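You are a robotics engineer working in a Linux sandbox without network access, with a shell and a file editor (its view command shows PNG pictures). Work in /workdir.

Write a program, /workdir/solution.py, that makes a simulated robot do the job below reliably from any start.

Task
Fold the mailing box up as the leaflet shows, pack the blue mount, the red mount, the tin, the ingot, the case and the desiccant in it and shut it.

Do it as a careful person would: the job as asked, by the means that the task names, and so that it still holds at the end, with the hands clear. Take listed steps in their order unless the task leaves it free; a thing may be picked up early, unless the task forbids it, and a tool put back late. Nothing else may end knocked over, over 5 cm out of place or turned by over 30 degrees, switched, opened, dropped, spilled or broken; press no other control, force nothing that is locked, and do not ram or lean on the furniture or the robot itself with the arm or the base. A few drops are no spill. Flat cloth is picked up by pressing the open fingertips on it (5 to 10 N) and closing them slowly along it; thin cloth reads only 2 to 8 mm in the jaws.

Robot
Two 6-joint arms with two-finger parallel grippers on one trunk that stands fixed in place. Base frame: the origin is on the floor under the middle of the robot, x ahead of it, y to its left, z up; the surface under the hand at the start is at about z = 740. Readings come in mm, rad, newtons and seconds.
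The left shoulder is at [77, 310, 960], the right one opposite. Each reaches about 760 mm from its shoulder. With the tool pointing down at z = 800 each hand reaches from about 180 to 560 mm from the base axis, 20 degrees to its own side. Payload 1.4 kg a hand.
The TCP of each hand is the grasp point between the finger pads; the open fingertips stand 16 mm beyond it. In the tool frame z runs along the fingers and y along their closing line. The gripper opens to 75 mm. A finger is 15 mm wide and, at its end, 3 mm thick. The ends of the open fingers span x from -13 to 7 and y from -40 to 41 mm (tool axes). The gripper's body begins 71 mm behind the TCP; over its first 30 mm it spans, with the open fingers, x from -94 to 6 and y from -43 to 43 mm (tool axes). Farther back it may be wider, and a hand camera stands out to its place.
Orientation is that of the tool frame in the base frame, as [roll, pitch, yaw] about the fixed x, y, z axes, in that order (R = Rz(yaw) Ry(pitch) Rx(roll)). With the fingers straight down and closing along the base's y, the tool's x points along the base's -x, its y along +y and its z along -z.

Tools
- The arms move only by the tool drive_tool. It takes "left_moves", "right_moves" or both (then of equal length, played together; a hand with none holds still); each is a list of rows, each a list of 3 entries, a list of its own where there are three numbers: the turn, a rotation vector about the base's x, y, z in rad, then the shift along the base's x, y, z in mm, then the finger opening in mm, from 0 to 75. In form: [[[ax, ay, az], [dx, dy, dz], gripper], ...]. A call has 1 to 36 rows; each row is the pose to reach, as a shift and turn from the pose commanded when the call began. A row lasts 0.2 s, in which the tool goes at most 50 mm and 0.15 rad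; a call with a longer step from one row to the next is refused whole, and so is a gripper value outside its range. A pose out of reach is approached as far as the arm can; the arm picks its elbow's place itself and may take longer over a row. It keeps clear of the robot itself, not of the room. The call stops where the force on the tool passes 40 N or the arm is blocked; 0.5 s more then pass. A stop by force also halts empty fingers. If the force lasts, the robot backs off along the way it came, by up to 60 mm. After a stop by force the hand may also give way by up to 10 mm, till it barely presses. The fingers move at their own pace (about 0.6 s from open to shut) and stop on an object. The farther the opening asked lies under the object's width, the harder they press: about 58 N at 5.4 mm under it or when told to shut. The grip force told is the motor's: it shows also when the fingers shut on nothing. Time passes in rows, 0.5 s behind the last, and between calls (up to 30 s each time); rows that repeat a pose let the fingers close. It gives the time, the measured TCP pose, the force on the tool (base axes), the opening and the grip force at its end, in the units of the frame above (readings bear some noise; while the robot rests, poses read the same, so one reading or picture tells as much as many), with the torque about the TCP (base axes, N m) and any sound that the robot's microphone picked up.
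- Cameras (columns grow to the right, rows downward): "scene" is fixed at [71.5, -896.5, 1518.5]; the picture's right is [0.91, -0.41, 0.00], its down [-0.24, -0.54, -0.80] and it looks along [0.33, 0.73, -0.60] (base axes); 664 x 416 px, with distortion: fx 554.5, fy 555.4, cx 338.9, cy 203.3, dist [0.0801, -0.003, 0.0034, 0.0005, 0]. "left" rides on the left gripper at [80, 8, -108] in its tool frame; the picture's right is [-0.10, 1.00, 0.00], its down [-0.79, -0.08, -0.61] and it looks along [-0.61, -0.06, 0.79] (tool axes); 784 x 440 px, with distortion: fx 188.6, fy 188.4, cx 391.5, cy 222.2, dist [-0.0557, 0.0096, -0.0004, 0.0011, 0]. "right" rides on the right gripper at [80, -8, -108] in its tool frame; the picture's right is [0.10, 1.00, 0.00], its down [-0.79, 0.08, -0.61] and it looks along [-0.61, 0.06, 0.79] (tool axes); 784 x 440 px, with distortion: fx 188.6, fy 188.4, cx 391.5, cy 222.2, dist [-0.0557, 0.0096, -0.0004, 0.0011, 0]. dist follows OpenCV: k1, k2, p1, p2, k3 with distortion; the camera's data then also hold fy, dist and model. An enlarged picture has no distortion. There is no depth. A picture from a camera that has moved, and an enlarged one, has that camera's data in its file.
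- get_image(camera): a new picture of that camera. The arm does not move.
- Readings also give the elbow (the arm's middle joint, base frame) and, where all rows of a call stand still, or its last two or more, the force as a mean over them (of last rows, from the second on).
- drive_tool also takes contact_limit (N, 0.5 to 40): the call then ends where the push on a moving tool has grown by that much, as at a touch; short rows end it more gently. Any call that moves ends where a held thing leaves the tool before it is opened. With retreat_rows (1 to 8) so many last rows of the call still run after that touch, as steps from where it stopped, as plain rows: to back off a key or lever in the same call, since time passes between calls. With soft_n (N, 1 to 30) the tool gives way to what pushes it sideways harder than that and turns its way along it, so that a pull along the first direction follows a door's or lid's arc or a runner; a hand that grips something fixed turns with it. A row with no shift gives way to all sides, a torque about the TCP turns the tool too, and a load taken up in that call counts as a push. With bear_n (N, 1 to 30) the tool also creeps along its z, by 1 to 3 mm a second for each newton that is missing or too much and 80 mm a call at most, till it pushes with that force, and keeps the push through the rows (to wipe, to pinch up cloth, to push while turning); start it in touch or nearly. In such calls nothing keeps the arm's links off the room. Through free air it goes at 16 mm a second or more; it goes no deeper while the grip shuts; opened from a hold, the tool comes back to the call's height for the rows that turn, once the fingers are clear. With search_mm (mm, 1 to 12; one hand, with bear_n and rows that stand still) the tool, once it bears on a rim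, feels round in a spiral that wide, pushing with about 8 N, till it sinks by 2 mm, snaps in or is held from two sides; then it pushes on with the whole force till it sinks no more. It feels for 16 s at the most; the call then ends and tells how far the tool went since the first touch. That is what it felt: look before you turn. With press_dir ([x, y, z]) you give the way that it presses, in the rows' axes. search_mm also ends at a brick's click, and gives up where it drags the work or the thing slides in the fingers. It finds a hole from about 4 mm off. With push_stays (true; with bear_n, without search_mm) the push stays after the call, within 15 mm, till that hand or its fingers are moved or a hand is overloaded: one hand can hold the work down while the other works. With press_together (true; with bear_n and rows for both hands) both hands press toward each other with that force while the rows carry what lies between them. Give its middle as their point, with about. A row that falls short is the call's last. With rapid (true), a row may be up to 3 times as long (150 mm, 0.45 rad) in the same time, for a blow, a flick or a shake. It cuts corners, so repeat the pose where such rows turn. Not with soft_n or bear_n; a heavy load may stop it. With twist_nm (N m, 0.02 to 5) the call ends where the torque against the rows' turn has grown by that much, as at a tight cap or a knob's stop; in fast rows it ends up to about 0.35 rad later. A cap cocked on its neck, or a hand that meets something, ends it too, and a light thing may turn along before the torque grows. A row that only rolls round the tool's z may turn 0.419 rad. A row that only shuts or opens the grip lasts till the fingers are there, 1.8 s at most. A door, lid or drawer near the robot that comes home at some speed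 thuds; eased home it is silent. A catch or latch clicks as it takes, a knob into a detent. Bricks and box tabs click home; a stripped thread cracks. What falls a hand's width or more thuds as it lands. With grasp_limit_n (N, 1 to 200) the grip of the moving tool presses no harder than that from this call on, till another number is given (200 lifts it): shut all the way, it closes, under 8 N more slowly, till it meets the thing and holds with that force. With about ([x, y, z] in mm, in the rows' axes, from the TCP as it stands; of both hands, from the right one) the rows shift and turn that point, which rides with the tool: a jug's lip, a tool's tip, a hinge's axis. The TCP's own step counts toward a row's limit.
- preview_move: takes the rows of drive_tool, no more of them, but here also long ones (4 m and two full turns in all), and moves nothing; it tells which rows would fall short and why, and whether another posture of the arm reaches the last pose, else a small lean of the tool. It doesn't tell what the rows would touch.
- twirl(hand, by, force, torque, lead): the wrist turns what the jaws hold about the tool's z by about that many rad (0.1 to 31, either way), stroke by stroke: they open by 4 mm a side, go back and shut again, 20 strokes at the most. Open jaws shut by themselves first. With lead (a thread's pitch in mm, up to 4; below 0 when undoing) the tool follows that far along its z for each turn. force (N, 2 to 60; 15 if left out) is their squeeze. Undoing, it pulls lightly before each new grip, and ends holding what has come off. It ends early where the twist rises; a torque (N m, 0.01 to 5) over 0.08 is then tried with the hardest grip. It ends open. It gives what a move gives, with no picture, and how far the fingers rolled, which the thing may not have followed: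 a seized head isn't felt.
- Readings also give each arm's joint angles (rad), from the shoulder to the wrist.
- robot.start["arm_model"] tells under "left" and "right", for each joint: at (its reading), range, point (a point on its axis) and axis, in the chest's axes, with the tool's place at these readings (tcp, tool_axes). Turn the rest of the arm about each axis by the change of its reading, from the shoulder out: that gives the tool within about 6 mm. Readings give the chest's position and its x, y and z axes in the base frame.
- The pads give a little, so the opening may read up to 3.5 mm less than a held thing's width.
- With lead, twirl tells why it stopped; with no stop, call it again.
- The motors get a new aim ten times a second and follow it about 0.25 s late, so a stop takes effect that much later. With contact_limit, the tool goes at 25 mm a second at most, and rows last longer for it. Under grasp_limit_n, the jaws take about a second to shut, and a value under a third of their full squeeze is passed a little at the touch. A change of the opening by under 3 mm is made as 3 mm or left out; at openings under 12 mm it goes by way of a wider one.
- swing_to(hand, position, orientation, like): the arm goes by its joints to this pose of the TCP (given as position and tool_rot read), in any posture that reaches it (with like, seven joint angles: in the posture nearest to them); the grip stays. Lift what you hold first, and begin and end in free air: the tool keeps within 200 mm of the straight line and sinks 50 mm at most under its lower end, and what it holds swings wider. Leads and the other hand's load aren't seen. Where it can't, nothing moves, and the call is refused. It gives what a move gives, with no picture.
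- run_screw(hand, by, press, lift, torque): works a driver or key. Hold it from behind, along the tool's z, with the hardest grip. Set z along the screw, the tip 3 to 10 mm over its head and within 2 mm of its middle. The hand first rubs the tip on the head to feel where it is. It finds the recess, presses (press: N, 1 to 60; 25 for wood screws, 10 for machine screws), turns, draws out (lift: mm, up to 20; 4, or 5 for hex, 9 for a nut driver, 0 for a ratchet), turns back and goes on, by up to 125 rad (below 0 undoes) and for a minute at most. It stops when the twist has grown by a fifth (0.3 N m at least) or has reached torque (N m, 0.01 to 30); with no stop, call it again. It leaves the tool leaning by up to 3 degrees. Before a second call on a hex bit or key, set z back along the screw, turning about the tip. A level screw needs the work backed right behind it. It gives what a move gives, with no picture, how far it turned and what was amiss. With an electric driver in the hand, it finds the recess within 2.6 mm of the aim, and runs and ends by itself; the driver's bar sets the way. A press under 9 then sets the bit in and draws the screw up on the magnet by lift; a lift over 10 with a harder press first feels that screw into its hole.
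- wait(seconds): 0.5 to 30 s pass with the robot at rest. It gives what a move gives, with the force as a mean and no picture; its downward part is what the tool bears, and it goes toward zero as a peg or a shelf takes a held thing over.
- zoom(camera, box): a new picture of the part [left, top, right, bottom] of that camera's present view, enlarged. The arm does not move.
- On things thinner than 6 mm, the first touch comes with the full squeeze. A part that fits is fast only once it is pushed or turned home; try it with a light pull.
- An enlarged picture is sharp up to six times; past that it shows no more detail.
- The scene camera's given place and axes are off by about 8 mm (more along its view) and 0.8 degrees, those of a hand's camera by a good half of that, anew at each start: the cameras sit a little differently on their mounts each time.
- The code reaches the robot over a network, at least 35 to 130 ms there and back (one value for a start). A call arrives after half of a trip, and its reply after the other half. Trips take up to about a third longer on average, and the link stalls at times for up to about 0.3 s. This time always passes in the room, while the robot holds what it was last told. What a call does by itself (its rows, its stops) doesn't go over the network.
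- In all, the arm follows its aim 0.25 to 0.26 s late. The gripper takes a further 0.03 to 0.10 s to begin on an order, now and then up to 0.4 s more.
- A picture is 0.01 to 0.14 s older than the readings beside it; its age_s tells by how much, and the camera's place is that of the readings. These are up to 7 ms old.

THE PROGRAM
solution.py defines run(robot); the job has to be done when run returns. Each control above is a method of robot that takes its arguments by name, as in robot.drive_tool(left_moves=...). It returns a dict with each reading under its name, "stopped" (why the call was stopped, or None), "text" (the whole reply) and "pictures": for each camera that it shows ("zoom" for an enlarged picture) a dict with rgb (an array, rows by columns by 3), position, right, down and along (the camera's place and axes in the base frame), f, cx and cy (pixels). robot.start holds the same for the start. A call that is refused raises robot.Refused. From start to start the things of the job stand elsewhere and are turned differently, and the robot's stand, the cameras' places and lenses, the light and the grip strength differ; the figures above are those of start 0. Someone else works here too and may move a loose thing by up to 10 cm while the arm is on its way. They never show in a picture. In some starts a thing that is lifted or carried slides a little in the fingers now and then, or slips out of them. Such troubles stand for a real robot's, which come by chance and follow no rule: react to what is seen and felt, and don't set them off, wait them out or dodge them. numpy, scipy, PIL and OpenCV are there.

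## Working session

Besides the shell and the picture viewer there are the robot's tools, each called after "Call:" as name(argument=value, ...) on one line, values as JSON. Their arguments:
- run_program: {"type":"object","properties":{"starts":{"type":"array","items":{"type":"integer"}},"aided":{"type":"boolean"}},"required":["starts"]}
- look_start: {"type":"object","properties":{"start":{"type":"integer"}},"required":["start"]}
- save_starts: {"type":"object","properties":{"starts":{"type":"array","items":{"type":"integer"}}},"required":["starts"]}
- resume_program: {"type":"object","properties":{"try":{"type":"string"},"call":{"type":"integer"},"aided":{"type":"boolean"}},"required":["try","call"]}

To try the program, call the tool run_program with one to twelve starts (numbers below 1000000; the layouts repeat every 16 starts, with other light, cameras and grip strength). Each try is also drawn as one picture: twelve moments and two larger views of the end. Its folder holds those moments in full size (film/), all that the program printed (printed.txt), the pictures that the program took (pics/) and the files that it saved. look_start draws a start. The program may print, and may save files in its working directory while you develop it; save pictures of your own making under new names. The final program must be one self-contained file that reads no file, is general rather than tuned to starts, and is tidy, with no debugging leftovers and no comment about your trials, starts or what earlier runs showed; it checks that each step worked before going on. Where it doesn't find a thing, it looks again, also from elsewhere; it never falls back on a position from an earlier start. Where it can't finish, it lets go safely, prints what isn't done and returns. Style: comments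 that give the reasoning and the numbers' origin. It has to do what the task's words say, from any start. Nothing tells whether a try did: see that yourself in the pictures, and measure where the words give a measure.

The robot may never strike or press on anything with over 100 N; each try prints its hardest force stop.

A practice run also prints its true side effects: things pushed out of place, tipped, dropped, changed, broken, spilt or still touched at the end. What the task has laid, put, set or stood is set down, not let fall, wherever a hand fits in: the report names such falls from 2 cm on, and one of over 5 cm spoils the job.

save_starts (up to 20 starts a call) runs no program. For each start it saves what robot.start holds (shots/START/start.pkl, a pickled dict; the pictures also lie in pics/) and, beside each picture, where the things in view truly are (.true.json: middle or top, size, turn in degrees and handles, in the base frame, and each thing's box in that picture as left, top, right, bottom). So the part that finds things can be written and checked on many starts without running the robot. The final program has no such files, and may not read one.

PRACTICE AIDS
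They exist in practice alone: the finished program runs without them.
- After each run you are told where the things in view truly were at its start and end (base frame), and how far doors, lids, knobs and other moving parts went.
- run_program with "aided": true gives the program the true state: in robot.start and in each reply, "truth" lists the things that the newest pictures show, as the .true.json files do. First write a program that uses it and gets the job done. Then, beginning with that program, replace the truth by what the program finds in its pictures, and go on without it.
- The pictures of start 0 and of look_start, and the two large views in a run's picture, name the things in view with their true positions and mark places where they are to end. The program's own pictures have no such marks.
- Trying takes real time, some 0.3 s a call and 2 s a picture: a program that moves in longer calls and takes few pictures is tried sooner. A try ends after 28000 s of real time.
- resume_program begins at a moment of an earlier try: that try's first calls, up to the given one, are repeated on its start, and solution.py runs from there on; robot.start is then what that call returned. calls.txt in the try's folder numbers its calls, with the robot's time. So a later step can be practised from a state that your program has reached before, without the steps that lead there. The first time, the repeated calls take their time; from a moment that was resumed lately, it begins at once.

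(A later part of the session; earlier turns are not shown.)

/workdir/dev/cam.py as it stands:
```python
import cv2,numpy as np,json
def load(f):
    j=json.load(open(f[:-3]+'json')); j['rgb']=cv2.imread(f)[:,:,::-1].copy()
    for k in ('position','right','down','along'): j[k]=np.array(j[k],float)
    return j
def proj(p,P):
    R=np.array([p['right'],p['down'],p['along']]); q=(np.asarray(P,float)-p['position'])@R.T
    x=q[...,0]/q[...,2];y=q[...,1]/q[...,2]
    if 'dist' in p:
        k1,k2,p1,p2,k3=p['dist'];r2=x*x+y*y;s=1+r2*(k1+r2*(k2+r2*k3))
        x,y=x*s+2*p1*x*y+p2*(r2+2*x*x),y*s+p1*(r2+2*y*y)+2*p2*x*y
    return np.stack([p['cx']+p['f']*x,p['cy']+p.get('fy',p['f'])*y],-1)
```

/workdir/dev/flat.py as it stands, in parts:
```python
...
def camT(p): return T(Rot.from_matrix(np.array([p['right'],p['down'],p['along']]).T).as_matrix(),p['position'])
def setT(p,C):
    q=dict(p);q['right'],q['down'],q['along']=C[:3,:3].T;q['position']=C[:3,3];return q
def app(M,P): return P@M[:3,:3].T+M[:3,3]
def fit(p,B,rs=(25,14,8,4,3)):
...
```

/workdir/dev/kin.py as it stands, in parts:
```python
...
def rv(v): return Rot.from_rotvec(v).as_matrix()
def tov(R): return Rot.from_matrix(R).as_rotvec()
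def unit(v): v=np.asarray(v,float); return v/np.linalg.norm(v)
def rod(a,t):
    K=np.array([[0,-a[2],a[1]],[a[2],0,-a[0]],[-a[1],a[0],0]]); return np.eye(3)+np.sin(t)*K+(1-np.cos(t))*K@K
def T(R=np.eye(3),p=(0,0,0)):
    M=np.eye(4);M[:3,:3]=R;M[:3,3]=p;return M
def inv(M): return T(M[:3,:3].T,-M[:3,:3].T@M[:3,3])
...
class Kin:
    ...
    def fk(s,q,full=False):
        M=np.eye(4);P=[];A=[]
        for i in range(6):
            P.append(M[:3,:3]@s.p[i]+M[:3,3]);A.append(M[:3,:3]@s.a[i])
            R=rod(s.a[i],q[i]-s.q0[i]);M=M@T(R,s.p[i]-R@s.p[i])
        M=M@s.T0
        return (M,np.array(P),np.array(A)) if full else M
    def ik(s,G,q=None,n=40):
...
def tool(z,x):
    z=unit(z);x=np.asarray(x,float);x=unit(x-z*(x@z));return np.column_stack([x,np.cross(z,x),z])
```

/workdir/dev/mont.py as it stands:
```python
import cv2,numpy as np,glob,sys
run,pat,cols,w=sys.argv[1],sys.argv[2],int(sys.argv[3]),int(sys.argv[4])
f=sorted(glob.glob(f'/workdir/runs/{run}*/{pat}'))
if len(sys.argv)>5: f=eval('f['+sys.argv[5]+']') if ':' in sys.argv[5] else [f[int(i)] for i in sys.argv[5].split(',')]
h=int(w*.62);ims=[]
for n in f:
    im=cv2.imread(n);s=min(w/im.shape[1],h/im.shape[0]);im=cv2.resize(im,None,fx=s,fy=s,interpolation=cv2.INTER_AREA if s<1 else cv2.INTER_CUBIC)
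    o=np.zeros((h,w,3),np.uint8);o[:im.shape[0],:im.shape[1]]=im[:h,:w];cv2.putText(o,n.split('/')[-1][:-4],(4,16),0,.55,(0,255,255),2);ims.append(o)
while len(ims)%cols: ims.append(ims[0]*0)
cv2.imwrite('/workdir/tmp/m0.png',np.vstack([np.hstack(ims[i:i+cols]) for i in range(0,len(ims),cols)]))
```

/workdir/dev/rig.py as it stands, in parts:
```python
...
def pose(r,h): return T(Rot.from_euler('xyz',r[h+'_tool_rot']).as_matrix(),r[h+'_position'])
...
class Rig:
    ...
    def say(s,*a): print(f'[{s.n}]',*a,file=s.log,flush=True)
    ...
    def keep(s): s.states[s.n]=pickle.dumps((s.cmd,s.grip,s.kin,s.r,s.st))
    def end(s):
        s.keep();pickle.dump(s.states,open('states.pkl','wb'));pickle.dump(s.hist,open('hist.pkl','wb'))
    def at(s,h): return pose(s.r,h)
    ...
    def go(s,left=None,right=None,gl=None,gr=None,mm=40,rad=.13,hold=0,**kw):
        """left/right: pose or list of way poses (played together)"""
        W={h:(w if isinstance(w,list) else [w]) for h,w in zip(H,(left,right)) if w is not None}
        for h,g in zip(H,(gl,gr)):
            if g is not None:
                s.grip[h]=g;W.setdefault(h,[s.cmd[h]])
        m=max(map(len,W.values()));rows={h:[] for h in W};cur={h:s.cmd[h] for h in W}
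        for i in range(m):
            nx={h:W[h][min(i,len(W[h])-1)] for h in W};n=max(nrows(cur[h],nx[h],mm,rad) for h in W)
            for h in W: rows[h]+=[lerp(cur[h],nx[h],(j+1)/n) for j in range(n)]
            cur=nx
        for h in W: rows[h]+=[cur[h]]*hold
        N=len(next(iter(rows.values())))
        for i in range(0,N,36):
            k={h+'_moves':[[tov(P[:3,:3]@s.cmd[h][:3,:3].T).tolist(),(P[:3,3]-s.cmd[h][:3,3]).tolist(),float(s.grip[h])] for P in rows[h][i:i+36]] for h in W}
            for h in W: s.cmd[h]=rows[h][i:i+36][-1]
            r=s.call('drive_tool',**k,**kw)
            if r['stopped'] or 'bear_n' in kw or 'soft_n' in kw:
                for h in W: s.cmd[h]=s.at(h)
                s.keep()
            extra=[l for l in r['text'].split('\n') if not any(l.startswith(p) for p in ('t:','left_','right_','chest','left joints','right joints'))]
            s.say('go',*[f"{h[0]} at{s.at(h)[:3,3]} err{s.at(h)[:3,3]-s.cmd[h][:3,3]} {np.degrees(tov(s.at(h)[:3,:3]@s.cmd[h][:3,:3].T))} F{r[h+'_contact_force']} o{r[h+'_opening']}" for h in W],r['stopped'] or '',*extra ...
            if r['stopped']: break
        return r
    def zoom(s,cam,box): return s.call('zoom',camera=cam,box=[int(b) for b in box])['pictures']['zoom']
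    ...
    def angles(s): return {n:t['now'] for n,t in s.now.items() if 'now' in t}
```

```bash
cd /workdir; cat > tmp/cal2.py <<'E'
import sys,glob,pickle;sys.path.insert(0,'dev')
from flat import *
from rig import pose
out=pickle.load(open('tmp/cal7.pkl','rb'));s=pickle.load(open('shots/7/start.pkl','rb'))
np.set_printoptions(precision=2,suppress=True,linewidth=200)
for h in ('left','right'):
    k=Kin(s['arm_model'][h]);X=inv(pose(s,h))@camT(s['pictures'][h]);D=[(r,C) for c,r,C in out if c==h]
    print('fk vs reading',np.array([k.fk(np.array(r[h+'_joint angles'])[J])[:3,3]-r[h+'_position'] for r,C in D]).std(0))
    def model(x,r):
        q=np.array(r[h+'_joint angles'])[J];M,P,A=k.fk(q,True)
        ms=[(1.5,(P[1]+P[2])/2,2),(1.0,(P[2]+P[3])/2,3),(.4,P[4],4),(.9,(M@[-44,0,-100,1])[:3],6)]
        tau=np.array([sum(m*9.81e-3*np.cross(c-P[i],[0,0,-1])@A[i] for m,c,n in ms if i<n) for i in range(6)])
        dq=np.radians(x[:6])+np.radians(np.r_[0,x[12:16],0])*tau
        Mt=k.fk(q+dq)@inv(M)@pose(r,h)
        return T(rv(np.radians(x[16:19])),x[19:22])@Mt@X@T(rv(np.radians(x[6:9])),x[9:12])
    def res(x):
        o=[]
        for r,C in D:
            E=inv(inv(X).dot(np.eye(4)))@np.eye(4)
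            A=model(x,r)@inv(X);Bm=C@inv(X)
            o.append(np.r_[Bm[:3,3]-A[:3,3],np.degrees(tov(Bm[:3,:3]@A[:3,:3].T))])
        return np.array(o)
    for name,sg in (('off',[3]*6+[.5]*3+[3]*3+[1e-3]*4+[1e-3]*6),('+sag',[3]*6+[.5]*3+[3]*3+[.3,.3,1,1]+[1e-3]*6),('+base',[3]*6+[.5]*3+[3]*3+[.3,.3,1,1]+[.5]*3+[5]*3)):
        o=least_squares(lambda x:np.r_[(res(x)/[.7,.7,.7,.2,.2,.2]).ravel(),x/sg],np.zeros(22))
        print(h,name,o.x,'\n  rms',np.sqrt((res(o.x)**2).mean(0)))
    print(res(o.x))
E
python3 tmp/cal2.py
```

```text
fk vs reading [0.31 0.29 0.28]
left off [ 0.02 -2.32  3.64 -3.91  0.18  0.4  -0.5   0.27  0.24 -0.88 -0.51 -1.53  0.    0.    0.    0.    0.   -0.    0.   -0.    0.    0.  ] 
  rms [1.62 1.45 1.83 0.33 0.35 0.18]
left +sag [ 0.02 -4.65  3.8  -3.55  0.18  0.41 -0.59  0.27  0.25 -0.84 -2.04  0.74  0.21 -0.05  0.63  1.05  0.   -0.    0.   -0.    0.   -0.  ] 
  rms [1.17 1.43 1.14 0.36 0.33 0.19]
left +base [-0.68 -0.86  1.14 -2.72 -0.23  0.27 -0.52  0.22  0.19 -0.37 -0.57 -0.02  0.1  -0.02  0.61  0.77  0.16 -1.33 -0.5  10.78  3.58 -2.91] 
  rms [0.56 0.96 0.7  0.17 0.25 0.14]
[[-0.3  -2.14  0.33  0.2   0.04 -0.16]
 [-0.47  0.79 -0.48 -0.09 -0.2  -0.12]
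 [ 0.08  0.38  0.78 -0.17  0.43 -0.2 ]
 [-0.02  0.83  1.15  0.06 -0.02  0.24]
 [ 0.25 -0.86  1.12  0.24  0.33 -0.12]
 [-0.26  0.03 -0.71 -0.07  0.09 -0.14]
 [ 0.15  0.28 -0.19 -0.12  0.11 -0.06]
 [ 0.46  0.73 -0.22 -0.21  0.05 -0.01]
 [ 1.05  1.16  0.77  0.04 -0.1  -0.01]
 [-0.22  0.54 -1.07 -0.07 -0.49  0.12]
 [ 0.24  0.52 -0.53  0.43 -0.23  0.15]
 [-0.88 -1.37 -0.24 -0.03 -0.34  0.17]
 [ 1.21  0.89  0.34 -0.14  0.18 -0.08]
 [-0.7  -0.46 -1.06 -0.01 -0.31 -0.11]
 [-0.38 -1.25 -0.06 -0.03  0.16 -0.21]]
fk vs reading [0.21 0.34 0.21]
right off [-0.87  1.32 -0.85  0.68 -1.34  2.43  0.04 -0.08 -0.24  3.3  -1.1   1.62 -0.    0.    0.   -0.   -0.   -0.    0.    0.    0.    0.  ] 
  rms [1.39 1.42 0.71 0.15 0.34 0.2 ]
right +sag [-0.88  1.56 -0.64  0.63 -1.34  2.43  0.02 -0.08 -0.25  3.29 -1.96  2.62 -0.04 -0.04  0.43 -0.03 -0.   -0.    0.    0.    0.    0.  ] 
  rms [1.37 1.4  0.77 0.14 0.3  0.21]
right +base [-1.44  0.71 -0.05  0.33 -1.82  2.11 -0.11  0.01 -0.12  2.46 -2.59  2.72 -0.06  0.14  0.36  0.02 -0.53 -0.3   0.13  3.9  -2.79 -4.2 ] 
  rms [1.02 0.97 0.91 0.16 0.3  0.15]
[[ 0.43 -0.03 -0.38 -0.12 -0.05 -0.09]
 [ 1.08 -1.13  1.19  0.19  0.54 -0.21]
 [-0.13  0.12 -0.89 -0.16  0.19  0.17]
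 [-0.34 -0.08 -0.15 -0.05 -0.07 -0.05]
 [ 1.31 -1.8   1.82  0.29  0.45  0.25]
 [ 0.26  1.3  -0.72 -0.13 -0.21  0.14]
 [-2.23  0.89 -0.46 -0.14 -0.36  0.09]
 [-0.31  0.67 -0.48 -0.1  -0.11  0.11]]
```

```bash
cd /workdir; cat >> tmp/cal2.py <<'E'
    pickle.dump(o.x,open(f'tmp/cal7_{h}.pkl','wb'))
E
python3 tmp/cal2.py >/dev/null; python3 -c "import matplotlib; print(matplotlib.__version__)"; pip list 2>/dev/null | head -30
cat > dev/c7.py <<'E'
from rig import *
X={h:pickle.load(open(f'/workdir/tmp/cal7_{h}.pkl','rb')) for h in H}
B=T(rod([0,0,1],np.radians(-3.05)),[468.3,92.3,740])
TIP=T(p=[-1,0,16])
def true(g,h,M,q=None):
    k=g.kin[h];x=X[h]
    if q is None: q,e=k.ik(M,g.q(h))
    M0,P,A=k.fk(q,True)
    ms=[(1.5,(P[1]+P[2])/2,2),(1.0,(P[2]+P[3])/2,3),(.4,P[4],4),(.9,(M@[-44,0,-100,1])[:3],6)]
    tau=np.array([sum(m*9.81e-3*np.cross(c-P[i],[0,0,-1])@A[i] for m,c,n in ms if i<n) for i in range(6)])
    dq=np.radians(x[:6])+np.radians(np.r_[0,x[12:16],0])*tau
    return T(rv(np.radians(x[16:19])),x[19:22])@k.fk(q+dq)@inv(M0)@M
def cmd(g,h,p,R,pt=(-1,0,16),B=B):
    G=B@T(R,p)@T(p=-np.array(pt,float));M=G
    for _ in range(3): M=M@inv(true(g,h,M))@G
    q,e=g.kin[h].ik(M,g.q(h))
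    if e>1: g.say('UNREACH',h,p,e,q)
    return M
def tip(g,h,pt=(-1,0,16),B=B): return (inv(B)@true(g,h,g.at(h),g.q(h))@np.r_[pt,1])[:3]
def ori(az,lean=0,lean_az=0):
    """tool x points to azimuth az; the hand's body leans by lean toward lean_az (box frame, degrees)"""
    a=np.radians(az);l=np.radians(lean_az)
    return rod([-np.sin(l),np.cos(l),0],np.radians(lean))@tool([0,0,-1],[np.cos(a),np.sin(a),0])
def look(g,p,w=90):
    from cam import proj
    c=proj(g.st['sc'],(B@np.r_[p,1])[:3]);g.zoom('scene',[max(0,c[0]-w),max(0,c[1]-w*.62),c[0]+w,c[1]+w*.62]);g.say('   ',{k:v for k,v in g.angles().items() if abs(v)>.5},g.truth['mailing box']['centre'],g.truth['mailing box']['yaw'])
E
cat > dev/exp.py <<'E'
from c7 import *
def run(robot):
    g=Rig(robot)
    try: main(g,robot)
    finally: g.end()
def main(g,robot):
    g.st['sc']={k:v for k,v in robot.start['pictures']['scene'].items() if k!='rgb'}
    g.go(left=cmd(g,'left',[-160,60,150],ori(100)))
    Rr=ori(-60,25,-135)
    g.go(right=cmd(g,'right',[40,-50,30],Rr),gr=0)
    g.go(right=cmd(g,'right',[40,-50,5],Rr),mm=10)
    g.say(tip(g,'right'))
    for z in (0,-5,-10):
        g.go(right=cmd(g,'right',[40,-50,z],Rr),mm=5);g.say(tip(g,'right'))
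    # pad of the near finger against the near side's edge
    Rl=ori(90,10,180); pt=(-1,-37.5,16)
    g.say(Rl)
    g.go(left=cmd(g,'left',[-155,30,20],Rl,pt),gl=75)
    for z in (4,0,-4):
        g.go(left=cmd(g,'left',[-155,30,z],Rl,pt),mm=5);g.say(tip(g,'left',pt))
    look(g,[-120,30,20]);g.zoom('left',[242,120,542,300])
    for u in (-148,-143,-138):
        g.go(left=cmd(g,'left',[u,30,-3],Rl,pt),mm=3);g.say(tip(g,'left',pt));look(g,[-120,30,20])
    for a in (5,12,25,45):
        a=np.radians(a)
        g.go(left=cmd(g,'left',[-96.5-41*np.cos(a),30,-3+45*np.sin(a)],Rl,pt),mm=3);g.say(tip(g,'left',pt));look(g,[-120,30,20])
E
```

```text
Traceback (most recent call last):
  File "<string>", line 1, in <module>
    import matplotlib; print(matplotlib.__version__)
    ^^^^^^^^^^^^^^^^^
ModuleNotFoundError: No module named 'matplotlib'
```

Call:
run_program(starts=[7], aided=true)

```text
start 7: the program ran to its end; ended at 24 s after 26 calls; force stops 0; side effects: rt box is still touched; picture: runs/006_start7/film.png
truly, at the start (base frame, mm): mailing box middle [468.0, 92.0, 741.0], turned -3.0 degrees; blue mount middle [373.0, -186.0, 749.0], turned -61.0 degrees; mailing box inside top [468.0, 94.0, 743.0], turned -3.0 degrees; red mount middle [502.0, -272.0, 749.0], turned -158.0 degrees; tin middle [481.0, -377.0, 750.0], turned 49.0 degrees; ingot middle [696.0, -197.0, 748.0], turned -62.0 degrees; case middle [607.0, -236.0, 749.0], turned 175.0 degrees; desiccant middle [401.0, -302.0, 751.0], turned 25.0 degrees; mailing box left front ear middle [342.0, -14.0, 741.0], turned to -0.0 degrees (shut 90.0, open 0.0); mailing box left side middle [348.0, 99.0, 741.0], turned to 0.0 degrees (shut 90.0, open 0.0); mailing box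 left back ear middle [354.0, 209.0, 741.0], turned to 0.0 degrees (shut 90.0, open 0.0); mailing box front wall middle [463.0, -18.0, 741.0], turned to -0.0 degrees (shut 90.0, open 0.0); mailing box wall top middle [461.0, -45.0, 741.0], turned to -0.0 degrees (shut 90.0, open 0.0); mailing box inner wall middle [460.0, -72.0, 741.0], turned to 0.0 degrees (shut 90.0, open 0.0); mailing box back wall middle [474.0, 203.0, 741.0], turned to -0.0 degrees (shut 90.0, open 0.0); mailing box left lid wing middle [369.0, 317.0, 741.0], turned to 0.0 degrees (shut 90.0, open 0.0)
truly, at the end (base frame, mm): mailing box middle [470.0, 94.0, 741.0], turned -3.0 degrees; blue mount middle [373.0, -186.0, 749.0], turned -61.0 degrees; mailing box inside top [470.0, 96.0, 743.0], turned -3.0 degrees; red mount middle [502.0, -272.0, 749.0], turned -158.0 degrees; tin middle [481.0, -377.0, 750.0], turned 49.0 degrees; ingot middle [696.0, -197.0, 748.0], turned -62.0 degrees; desiccant middle [401.0, -302.0, 751.0], turned 25.0 degrees; mailing box front wall middle [465.0, -17.0, 741.0], turned to 0.0 degrees (shut 90.0, open 0.0); mailing box wall top middle [463.0, -44.0, 742.0], turned to -0.0 degrees (shut 90.0, open 0.0); mailing box right front ear middle [585.0, -24.0, 741.0], turned to 0.0 degrees (shut 90.0, open 0.0); mailing box right side middle [590.0, 88.0, 741.0], turned to 0.0 degrees (shut 90.0, open 0.0); mailing box inner wall middle [462.0, -71.0, 742.0], turned to -0.0 degrees (shut 90.0, open 0.0); mailing box left side middle [349.0, 100.0, 741.0], turned to 0.0 degrees (shut 90.0, open 0.0); mailing box left back ear middle [355.0, 210.0, 742.0], turned to 0.0 degrees (shut 90.0, open 0.0); mailing box left front ear middle [344.0, -13.0, 741.0], turned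 to 0.0 degrees (shut 90.0, open 0.0); mailing box back wall middle [475.0, 204.0, 741.0], turned to 0.0 degrees (shut 90.0, open 0.0)
truly, parts that move: mailing box left front ear turns from 90 (shut) to 0 (open) degrees: -0 at the start, -0 to -0 on the way, 0 at the end; mailing box left side turns from 90 (shut) to 0 (open) degrees: 0 at the start, 0 to 0 on the way, 0 at the end; mailing box left back ear turns from 90 (shut) to 0 (open) degrees: 0 at the start, 0 to 0 on the way, 0 at the end; mailing box front wall turns from 90 (shut) to 0 (open) degrees: -0 at the start, -0 to -0 on the way, 0 at the end; mailing box wall top turns from 90 (shut) to 0 (open) degrees: -0 at the start, -0 to -0 on the way, -0 at the end; mailing box inner wall turns from 90 (shut) to 0 (open) degrees: 0 at the start, 0 to 0 on the way, -0 at the end; mailing box back wall turns from 90 (shut) to 0 (open) degrees: -0 at the start, -0 to -0 on the way, 0 at the end; mailing box left lid wing turns from 90 (shut) to 0 (open) degrees: 0 at the start, 0 to 0 on the way, 0 at the end
```

```bash
cd /workdir; cat runs/006*/log.txt; python3 dev/mont.py 006 'pics/*zoom.png' 3 520
```

```text
[1] go l at[313.  163.4 903.8] err[-1.8 -0.5 -2.1] [ 0.2  0.5 -0.1] F[2.7, -2.7, 1.1] o75.0 
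[2] go r at[502.8  39.4 793. ] err[ 1.  -1.3 -0.1] [-0.  -0.2 -0.4] F[-4.0, -4.8, 1.2] o0.0 
[3] go r at[503.4  41.6 771.9] err[1.7 0.6 4.1] [ 0.1 -0.4 -0.3] F[1.0, -1.0, 1.3] o0.0 
[3] [ 41.8 -49.2   9. ]
[4] go r at[502.7  41.1 765.7] err[1.  0.1 2.9] [-0.  -0.3 -0.2] F[0.0, 1.1, 1.5] o0.0 
[4] [ 41.1 -49.9   2.9]
[5] go r at[503.8  41.5 765.2] err[2.1 0.4 7.4] [ 0.2 -0.3 -0.2] F[-5.7, -6.1, 3.1] o0.0 
[5] [ 42.2 -49.4   2.4]
[6] go r at[505.   43.2 765.4] err[ 3.4  2.1 12.7] [ 0.5 -0.8 -0.3] F[-1.2, -2.0, 2.9] o0.0 
[6] [ 43.5 -47.6   2.6]
[6] [[ 0.   1.   0.2]
 [ 1.  -0.  -0. ]
 [-0.   0.2 -1. ]]
[7] go l at[324.2 154.1 872.9] err[-27.6  23.8  93. ] [-0.3  7.5  7.9] F[-4.0, 3.5, 0.4] o75.0  left hand out of reach, approached as far as the arm can: row 2 (row 2: the arm would meet the other arm; short by 32.0 mm and 0.052 rad)
[8] go l at[324.  154.2 872.9] err[-27.6  24.1 109.1] [-0.3  7.7  7.9] F[0.6, 1.1, 0.2] o75.0  left hand out of reach, approached as far as the arm can: row 2 (row 2: the arm would meet the other arm; short by 7.0 mm and 0.0 rad)
[8] [-186.6   46.   116. ]
[9] go l at[324.  154.2 872.9] err[-27.6  24.1 113.1] [-0.3  7.7  7.9] F[0.8, 0.9, 0.9] o75.0  left hand out of reach, approached as far as the arm can: row 1 (row 1: the arm would meet the other arm; short by 4.0 mm and 0.0 rad)
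[9] [-186.6   46.   116. ]
[10] go l at[324.  154.2 872.9] err[-27.5  24.2 117.1] [-0.3  7.7  7.9] F[-0.1, 0.4, 0.3] o75.0  left hand out of reach, approached as far as the arm can: row 1 (row 1: the arm would meet the other arm; short by 4.0 mm and 0.0 rad)
[10] [-186.6   46.   116. ]
[11]     {} [470.0, 94.0, 741.0] -3.0
[13] go l at[329.7 153.9 871.1] err[-28.8  24.3 114.4] [-0.1  7.8  7.6] F[-2.6, 1.6, -0.7] o75.0 
[13] [-180.9   46.3  114.3]
[14]     {} [470.0, 94.0, 741.0] -3.0
[15] go l at[335.7 153.  872.3] err[-27.8  23.7 115.6] [-0.3  7.5  7.6] F[-1.4, -0.5, -1.2] o75.0 
[15] [-174.8   45.7  115.4]
[16]     {} [470.0, 94.0, 741.0] -3.0
[17] go l at[340.8 153.3 871.6] err[-27.6  24.3 115. ] [-0.2  7.6  7.6] F[-1.2, 0.7, 0.0] o75.0 
[17] [-169.7   46.3  114.8]
[18]     {} [470.0, 94.0, 741.0] -3.0
[19] go l at[341.  153.1 874.2] err[-28.1  24.1 113.6] [-0.1  7.7  7.6] F[-4.3, 0.7, -1.0] o75.0 
[19] [-169.5   46.1  117.5]
[20]     {} [470.0, 94.0, 741.0] -3.0
[21] go l at[342.5 152.9 879. ] err[-27.4  23.9 113. ] [0.  7.8 7.6] F[-2.4, 1.1, -2.5] o75.0 
[21] [-168.1   46.   122.3]
[22]     {} [470.0, 94.0, 741.0] -3.0
[23] go l at[343.8 153.2 881.5] err[-29.2  24.2 105.8] [0.  7.8 7.6] F[-0.4, 0.8, -1.0] o75.0  left hand out of reach, approached as far as the arm can: row 3 (row 3: the arm would meet the other arm; short by 5.0 mm and 0.0 rad)
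[23] [-166.8   46.3  124.8]
[24]     {} [470.0, 94.0, 741.0] -3.0
[25] go l at[343.8 153.2 881.5] err[-37.5  24.6  92.9] [0.  7.8 7.6] F[-1.0, 0.5, -0.8] o75.0  left hand out of reach, approached as far as the arm can: row 2 (row 2: the arm would meet the other arm; short by 5.0 mm and 0.0 rad)
[25] [-166.8   46.3  124.8]
[26]     {} [470.0, 94.0, 741.0] -3.0
```

View /workdir/tmp/m0.png

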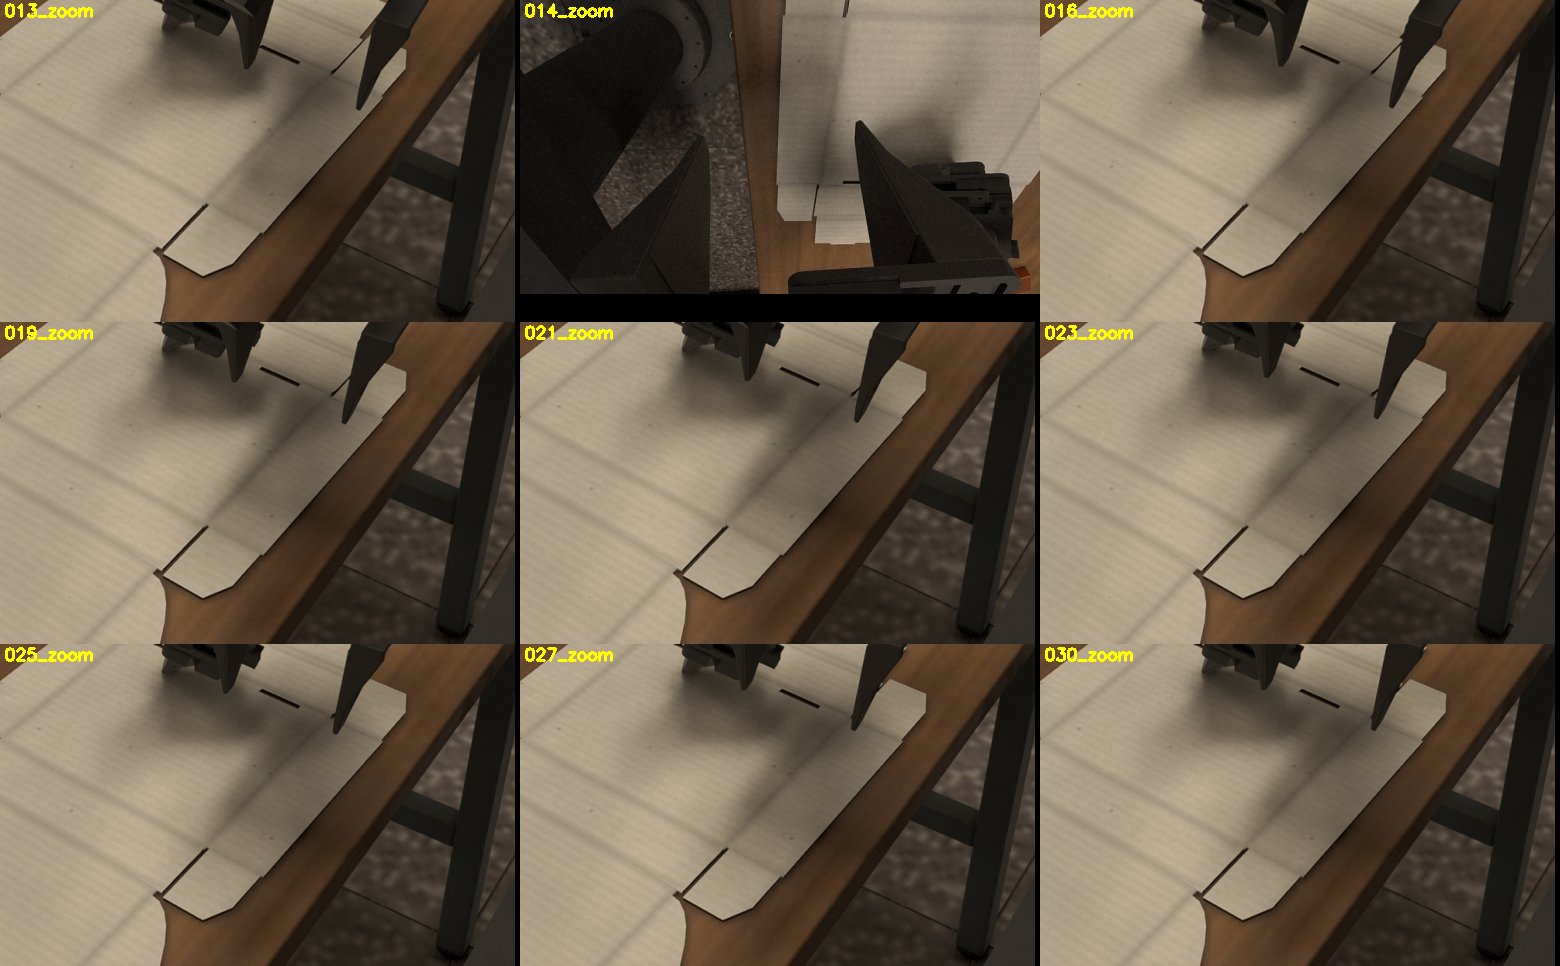

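```bash
cd /workdir; cat > tmp/carve.py <<'E'
import sys,glob,pickle;sys.path.insert(0,'dev')
from flat import *
import c7
from rig import pose
np.set_printoptions(precision=2,suppress=True)
out=pickle.load(open('tmp/cal7.pkl','rb'));s=pickle.load(open('shots/7/start.pkl','rb'))
sc=load('runs/005_start7/pics/000_scene.png');Cs,res,ok,I,mm=fit(sc,c7.B);print(np.median(abs(res)),Cs[:3,3]-sc['position'])
fs=sorted(glob.glob('runs/005_start7/pics/*zoom.png'))
Cs2=[]
for f in fs:
    p=setT(load(f),Cs);C,res,ok,I,mm=fit(p,c7.B,(6,4,3));Cs2.append(C)
Cs=Cs2[-1];print(Cs[:3,3]-sc['position'])
x=c7.X['left'];X=inv(pose(s,'left'))@camT(s['pictures']['left'])@T(rv(np.radians(x[6:9])),x[9:12])
xs,ys,zs=np.arange(-110,115,1.),np.arange(-62,63,1.),np.arange(-150,24,1.)
G=np.stack(np.meshgrid(xs,ys,zs,indexing='ij'),-1).reshape(-1,3).astype(np.float32);cnt=np.zeros(len(G),np.int8)
for f,(c,r,C) in zip(fs,out):
    p=setT(load(f),Cs);M=C@inv(X);a=np.round(proj(p,app(M,G))).astype(int)
    m=(cv2.GaussianBlur(p['rgb'],(0,0),.8)[...,0]<75);ins=(a>=0).all(1)&(a[:,0]<m.shape[1])&(a[:,1]<m.shape[0])
    cnt[ins]+=~m[a[ins,1],a[ins,0]]
V=(cnt<=1).reshape(len(xs),len(ys),len(zs))
for z in list(range(18,-30,-3))+list(range(-30,-150,-10)):
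    S=V[:,:,int(z-zs[0])]
    if S.any():
        i,j=np.nonzero(S);print(z,'x',xs[i.min()],xs[i.max()],'y',ys[j.min()],ys[j.max()])
ims=[V.any(1).T,V.any(0).T]+[np.pad(V[:,:,int(z-zs[0])].T,((0,len(zs)-len(ys)),(0,0))) for z in (-20,-50)]
a=np.hstack(ims[:2]);b=np.hstack(ims[2:]);a=np.pad(a,((0,0),(0,b.shape[1]-a.shape[1])))
cv2.imwrite('tmp/m0.png',cv2.resize(np.vstack([a,b[:130]]).astype(np.uint8)*255,None,fx=2.5,fy=2.5,interpolation=0))
E
python3 tmp/carve.py
```

```text
0.023024217954003265 [-9.89 -3.17 -2.95]
[-7.49 -1.45  2.37]
18 x -3.0 -3.0 y -2.0 -2.0
15 x -8.0 4.0 y -3.0 1.0
12 x -12.0 6.0 y -5.0 3.0
9 x -17.0 6.0 y -6.0 4.0
6 x -24.0 6.0 y -10.0 5.0
3 x -44.0 6.0 y -18.0 6.0
0 x -67.0 7.0 y -34.0 7.0
-3 x -69.0 7.0 y -34.0 8.0
-6 x -70.0 7.0 y -34.0 9.0
-9 x -72.0 8.0 y -34.0 10.0
-12 x -73.0 7.0 y -34.0 11.0
-15 x -75.0 8.0 y -34.0 12.0
-18 x -76.0 8.0 y -34.0 13.0
-21 x -78.0 8.0 y -35.0 14.0
-24 x -79.0 9.0 y -35.0 16.0
-27 x -81.0 9.0 y -35.0 17.0
-30 x -85.0 10.0 y -35.0 18.0
-40 x -93.0 11.0 y -35.0 23.0
-50 x -106.0 12.0 y -41.0 26.0
-60 x -104.0 10.0 y -37.0 36.0
-70 x -98.0 9.0 y -43.0 42.0
-80 x -98.0 7.0 y -43.0 42.0
-90 x -99.0 7.0 y -42.0 45.0
-100 x -94.0 15.0 y -38.0 34.0
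-110 x -110.0 90.0 y -62.0 33.0
-120 x -110.0 97.0 y -62.0 32.0
-130 x -110.0 100.0 y -62.0 31.0
-140 x -110.0 1.0 y -62.0 29.0
```

View /workdir/tmp/m0.png

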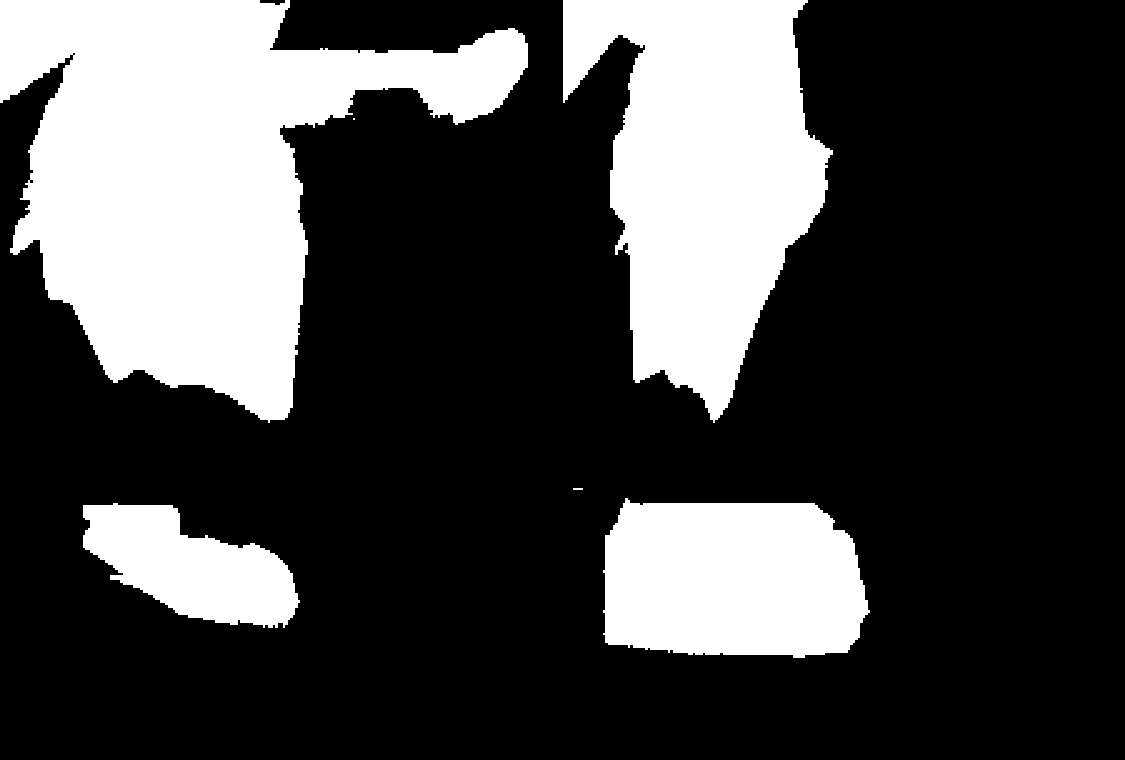

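```bash
cd /workdir; cat > dev/exp.py <<'E'
from c7 import *
from cam import proj
def run(robot):
    g=Rig(robot)
    try: main(g,robot)
    finally: g.end()
def main(g,robot):
    sc=g.st['sc']={k:v for k,v in robot.start['pictures']['scene'].items() if k!='rgb'}
    p=np.array([430,200,860.]);d=unit(p-sc['position']);z=unit(np.array([0,0,-1])+d*d[2])
    for x,gl in ((np.cross(z,d),0),(-d,0),(-d,75)):
        R=tool(z,x if x[0]<0 else -x);g.go(left=T(R,p),gl=gl,hold=2)
        c=proj(sc,(g.at('left')@[-10,0,-60,1])[:3]);g.zoom('scene',[c[0]-88,c[1]-55,c[0]+88,c[1]+55])
    g.go(left=cmd(g,'left',[-160,90,150],ori(100)))
    Rr=ori(-150,30,-125)
    g.go(right=cmd(g,'right',[70,-65,30],Rr),gr=0)
    for z in (0,-10,-20):
        g.go(right=cmd(g,'right',[70,-65,z],Rr),mm=10);g.say(tip(g,'right'))
    Rl=ori(80,10,180); pt=(-1,-37.5,16)
    g.go(left=cmd(g,'left',[-155,70,20],Rl,pt),gl=75)
    for z in (0,-4):
        g.go(left=cmd(g,'left',[-155,70,z],Rl,pt),mm=10);g.say(tip(g,'left',pt))
    look(g,[-120,70,20]);g.zoom('left',[242,120,542,300])
    for u in (-140,-132):
        g.go(left=cmd(g,'left',[u,70,-3],Rl,pt),mm=3);g.say(tip(g,'left',pt));look(g,[-120,70,20])
    for a in (12,25,45):
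        a=np.radians(a)
        g.go(left=cmd(g,'left',[-96.5-36*np.cos(a),70,-3+42*np.sin(a)],Rl,pt),mm=3);g.say(tip(g,'left',pt));look(g,[-120,70,20])
E
```

```text
(no output)
```

Call:
run_program(starts=[7], aided=true)

```text
start 7: the program ran to its end; ended at 25 s after 26 calls; force stops 0; side effects: rt box is still touched; picture: runs/007_start7/film.png
truly, at the start (base frame, mm): mailing box middle [468.0, 92.0, 741.0], turned -3.0 degrees; blue mount middle [373.0, -186.0, 749.0], turned -61.0 degrees; mailing box inside top [468.0, 94.0, 743.0], turned -3.0 degrees; red mount middle [502.0, -272.0, 749.0], turned -158.0 degrees; tin middle [481.0, -377.0, 750.0], turned 49.0 degrees; ingot middle [696.0, -197.0, 748.0], turned -62.0 degrees; case middle [607.0, -236.0, 749.0], turned 175.0 degrees; desiccant middle [401.0, -302.0, 751.0], turned 25.0 degrees; mailing box left front ear middle [342.0, -14.0, 741.0], turned to -0.0 degrees (shut 90.0, open 0.0); mailing box left side middle [348.0, 99.0, 741.0], turned to 0.0 degrees (shut 90.0, open 0.0); mailing box left back ear middle [354.0, 209.0, 741.0], turned to 0.0 degrees (shut 90.0, open 0.0); mailing box front wall middle [463.0, -18.0, 741.0], turned to -0.0 degrees (shut 90.0, open 0.0); mailing box wall top middle [461.0, -45.0, 741.0], turned to -0.0 degrees (shut 90.0, open 0.0); mailing box inner wall middle [460.0, -72.0, 741.0], turned to 0.0 degrees (shut 90.0, open 0.0); mailing box back wall middle [474.0, 203.0, 741.0], turned to -0.0 degrees (shut 90.0, open 0.0); mailing box left lid wing middle [369.0, 317.0, 741.0], turned to 0.0 degrees (shut 90.0, open 0.0)
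truly, at the end (base frame, mm): mailing box middle [471.0, 95.0, 741.0], turned -2.0 degrees; blue mount middle [373.0, -186.0, 749.0], turned -61.0 degrees; mailing box inside top [472.0, 97.0, 743.0], turned -2.0 degrees; red mount middle [502.0, -272.0, 749.0], turned -158.0 degrees; tin middle [481.0, -377.0, 750.0], turned 49.0 degrees; ingot middle [696.0, -197.0, 748.0], turned -62.0 degrees; case middle [607.0, -236.0, 749.0], turned 175.0 degrees; desiccant middle [401.0, -302.0, 751.0], turned 25.0 degrees; mailing box right front ear middle [587.0, -22.0, 742.0], turned to 0.0 degrees (shut 90.0, open 0.0); mailing box front wall middle [467.0, -16.0, 741.0], turned to 0.0 degrees (shut 90.0, open 0.0); mailing box left side middle [351.0, 100.0, 742.0], turned to -0.0 degrees (shut 90.0, open 0.0); mailing box wall top middle [466.0, -43.0, 742.0], turned to -0.0 degrees (shut 90.0, open 0.0); mailing box right side middle [592.0, 90.0, 742.0], turned to 0.0 degrees (shut 90.0, open 0.0); mailing box inner wall middle [465.0, -70.0, 742.0], turned to -0.0 degrees (shut 90.0, open 0.0); mailing box left front ear middle [346.0, -12.0, 742.0], turned to 0.0 degrees (shut 90.0, open 0.0); mailing box left back ear middle [356.0, 210.0, 742.0], turned to 0.0 degrees (shut 90.0, open 0.0)
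truly, parts that move: mailing box left front ear turns from 90 (shut) to 0 (open) degrees: -0 at the start, -0 to -0 on the way, 0 at the end; mailing box left side turns from 90 (shut) to 0 (open) degrees: 0 at the start, 0 to 0 on the way, -0 at the end; mailing box left back ear turns from 90 (shut) to 0 (open) degrees: 0 at the start, 0 to 0 on the way, 0 at the end; mailing box front wall turns from 90 (shut) to 0 (open) degrees: -0 at the start, -0 to -0 on the way, 0 at the end; mailing box wall top turns from 90 (shut) to 0 (open) degrees: -0 at the start, -0 to -0 on the way, -0 at the end; mailing box inner wall turns from 90 (shut) to 0 (open) degrees: 0 at the start, 0 to 0 on the way, -0 at the end; mailing box back wall turns from 90 (shut) to 0 (open) degrees: -0 at the start, -0 to -0 on the way, 0 at the end; mailing box left lid wing turns from 90 (shut) to 0 (open) degrees: 0 at the start, 0 to 0 on the way, 0 at the end
```

```bash
cd /workdir; cat runs/007*/log.txt; python3 dev/mont.py 007 'pics/*zoom.png' 3 560 0,1,2,3,4,6,7,8,9
```

```text
[1] go l at[355.7 127.4 902.3] err[-74.3 -72.6  42.3] [-18.6  -6.3 -16.7] F[-6.0, 2.9, -0.1] o0.0  left hand out of reach, approached as far as the arm can: row 5 (row 5: joint 4 at its end (1 is at the shoulder); short by 20.0 mm and 0.087 rad)
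[3] go l at[354.9 129.2 901.3] err[-75.1 -70.8  41.3] [  6.8 -39.8  56.2] F[-10.8, 5.4, -1.1] o0.0  left hand out of reach, approached as far as the arm can: row 2 (row 2: joint 4 at its end (1 is at the shoulder); short by 2.0 mm and 0.122 rad)
[5] go l at[355.1 129.5 901.4] err[-74.9 -70.5  41.4] [  6.8 -39.8  56.3] F[-1.2, 0.0, 0.4] o75.0 
[7] go l at[243.7 123.2 945.4] err[-72.5 -70.3  39.8] [-15.8   6.6  67.3] F[5.6, -1.5, 1.8] o75.0 
[8] go r at[530.2  18.1 791. ] err[-0.2 -2.6  2.9] [ 0.1  0.1 -0.6] F[-15.1, -9.7, 1.3] o0.0 
[9] go r at[531.7  20.4 762.4] err[ 1.4 -0.6  4.5] [ 0.3 -0.2 -0.4] F[0.9, -0.9, 2.3] o0.0 
[9] [ 71.5 -65.5   4.5]
[10] go r at[532.8  20.9 761.8] err[ 2.5 -0.2 14. ] [ 0.5 -0.5 -0.4] F[-4.7, -2.8, 4.0] o0.0 
[10] [ 72.6 -64.9   3.9]
[11] go r at[535.9  24.2 761.3] err[ 5.7  3.  23.5] [ 1.2 -1.1 -0.2] F[-3.5, -1.7, 6.1] o0.0 
[11] [ 75.7 -61.4   3.5]
[12] go l at[278.6  91.6 820.3] err[-74.5 -71.9  41.3] [-24.3  13.6  63.7] F[-4.2, 4.0, -0.3] o75.0 
[13] go l at[279.2  91.6 799.6] err[-73.7 -71.7  40.8] [-24.2  13.7  63.7] F[0.2, -0.8, 3.1] o75.0 
[13] [-210.5  -46.8   54.7]
[14] go l at[278.3  92.3 795.4] err[-74.6 -71.   40.6] [-24.2  13.7  63.6] F[0.2, -0.6, 1.4] o75.0 
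[14] [-211.4  -46.    50.4]
[15]     {} [471.0, 95.0, 741.0] -2.0
[17] go l at[292.5  92.  796.4] err[-75.3 -70.4  40.7] [-24.1  13.4  63.5] F[-3.3, 0.9, 0.2] o75.0 
[17] [-197.2  -45.4   51.3]
[18]     {} [471.0, 95.0, 741.0] -2.0
[19] go l at[301.1  91.9 794.8] err[-74.7 -70.   39.2] [-24.1  13.3  63.5] F[-2.1, 1.5, -1.0] o75.0 
[19] [-188.5  -45.    49.8]
[20]     {} [471.0, 95.0, 741.0] -2.0
[21] go l at[300.4  92.2 800.5] err[-75.8 -69.8  36.1] [-23.4  13.5  63.6] F[-0.1, 0.5, -1.4] o75.0 
[21] [-189.3  -44.8   55.3]
[22]     {} [471.0, 95.0, 741.0] -2.0
[23] go l at[302.8  92.1 809.3] err[-76.1 -69.8  35.8] [-23.4  13.5  63.6] F[-1.3, -0.4, -1.8] o75.0 
[23] [-187.   -44.9   64. ]
[24]     {} [471.0, 95.0, 741.0] -2.0
[25] go l at[310.1  91.7 821.4] err[-76.  -69.9  36. ] [-23.4  13.6  63.7] F[-0.7, -0.5, -1.8] o75.0 
[25] [-179.8  -44.9   76.1]
[26]     {} [471.0, 95.0, 741.0] -2.0
```

View /workdir/tmp/m0.png

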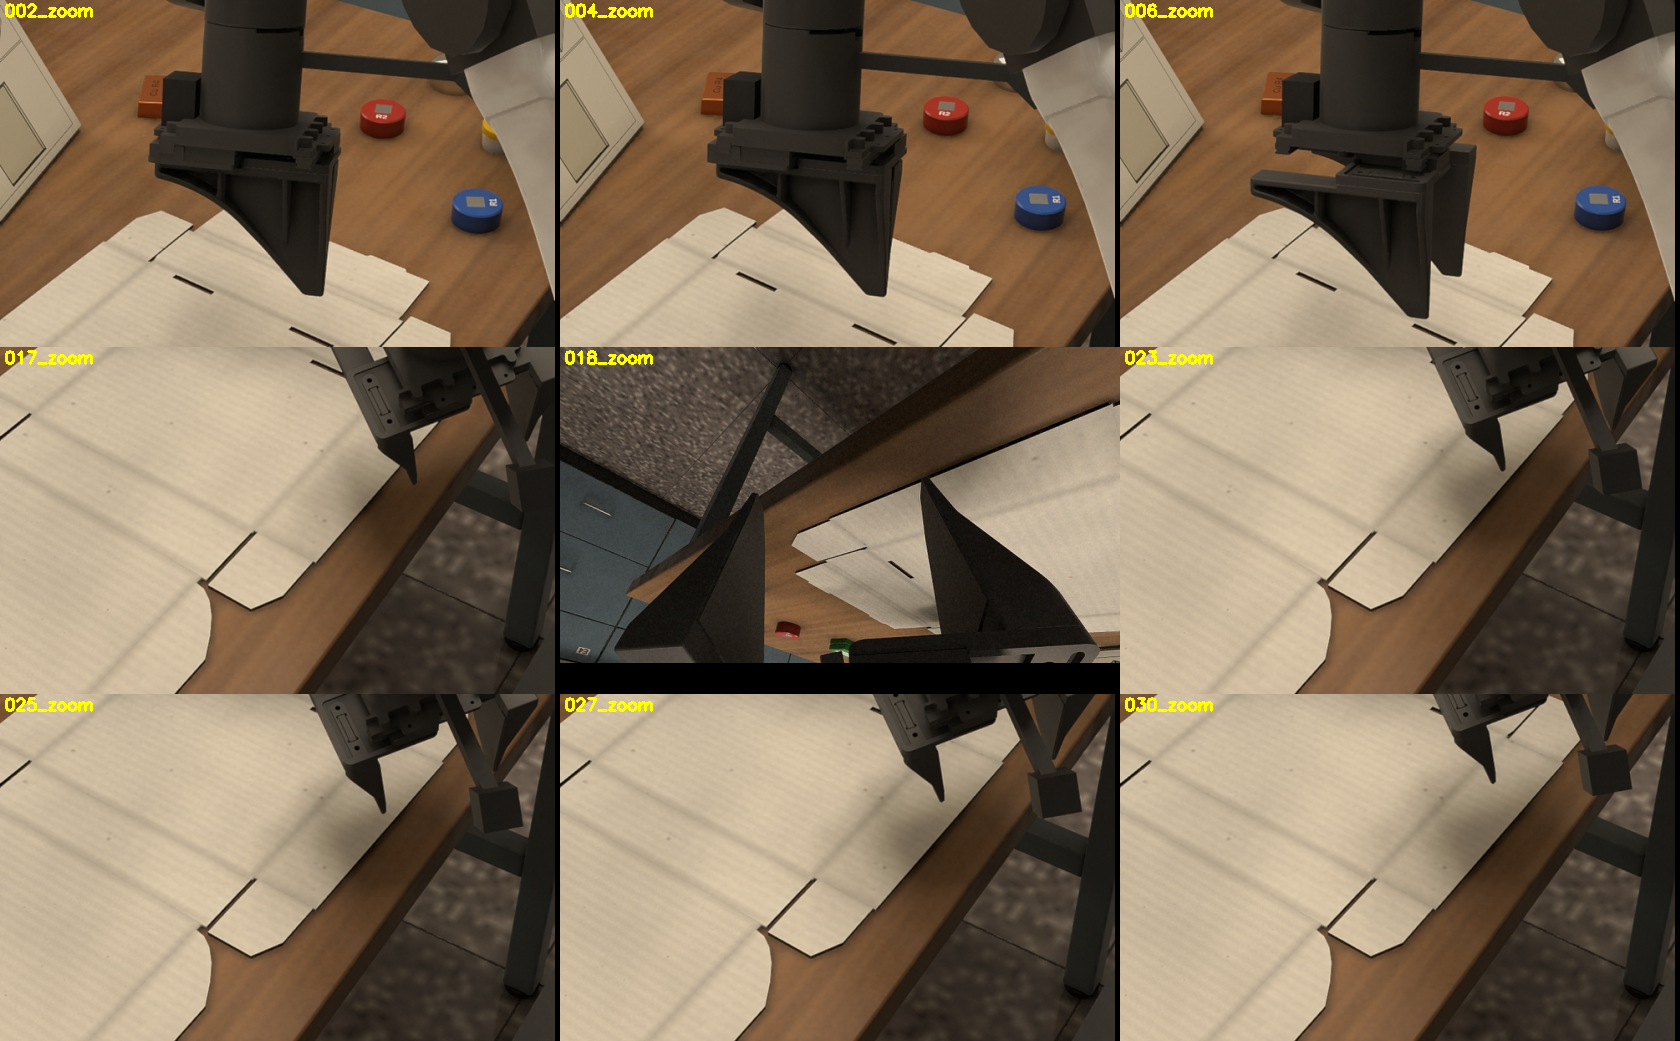

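```bash
cd /workdir; python3 - <<'E'
s=open('dev/rig.py').read()
s=s.replace("            extra=[","            for h in W:\n                if f'{h} hand out of reach' in r['text']: s.cmd[h]=s.at(h);s.keep()\n            extra=[")
s=s.replace("*extra)","*[e[:160].replace('hand out of reach, approached as far as the arm can','SHORT') for e in extra])")
open('dev/rig.py','w').write(s)
s=open('dev/exp.py').read()
a=s.index("    p=np.array([430");b=s.index("    g.go(left=cmd(g,'left',[-160,90")
s=s[:a]+s[b:]
s=s.replace("[70,-65,z]","[70+z*.22,-65+z*.15,z]")
open('dev/exp.py','w').write(s)
E
```

```text
(no output)
```

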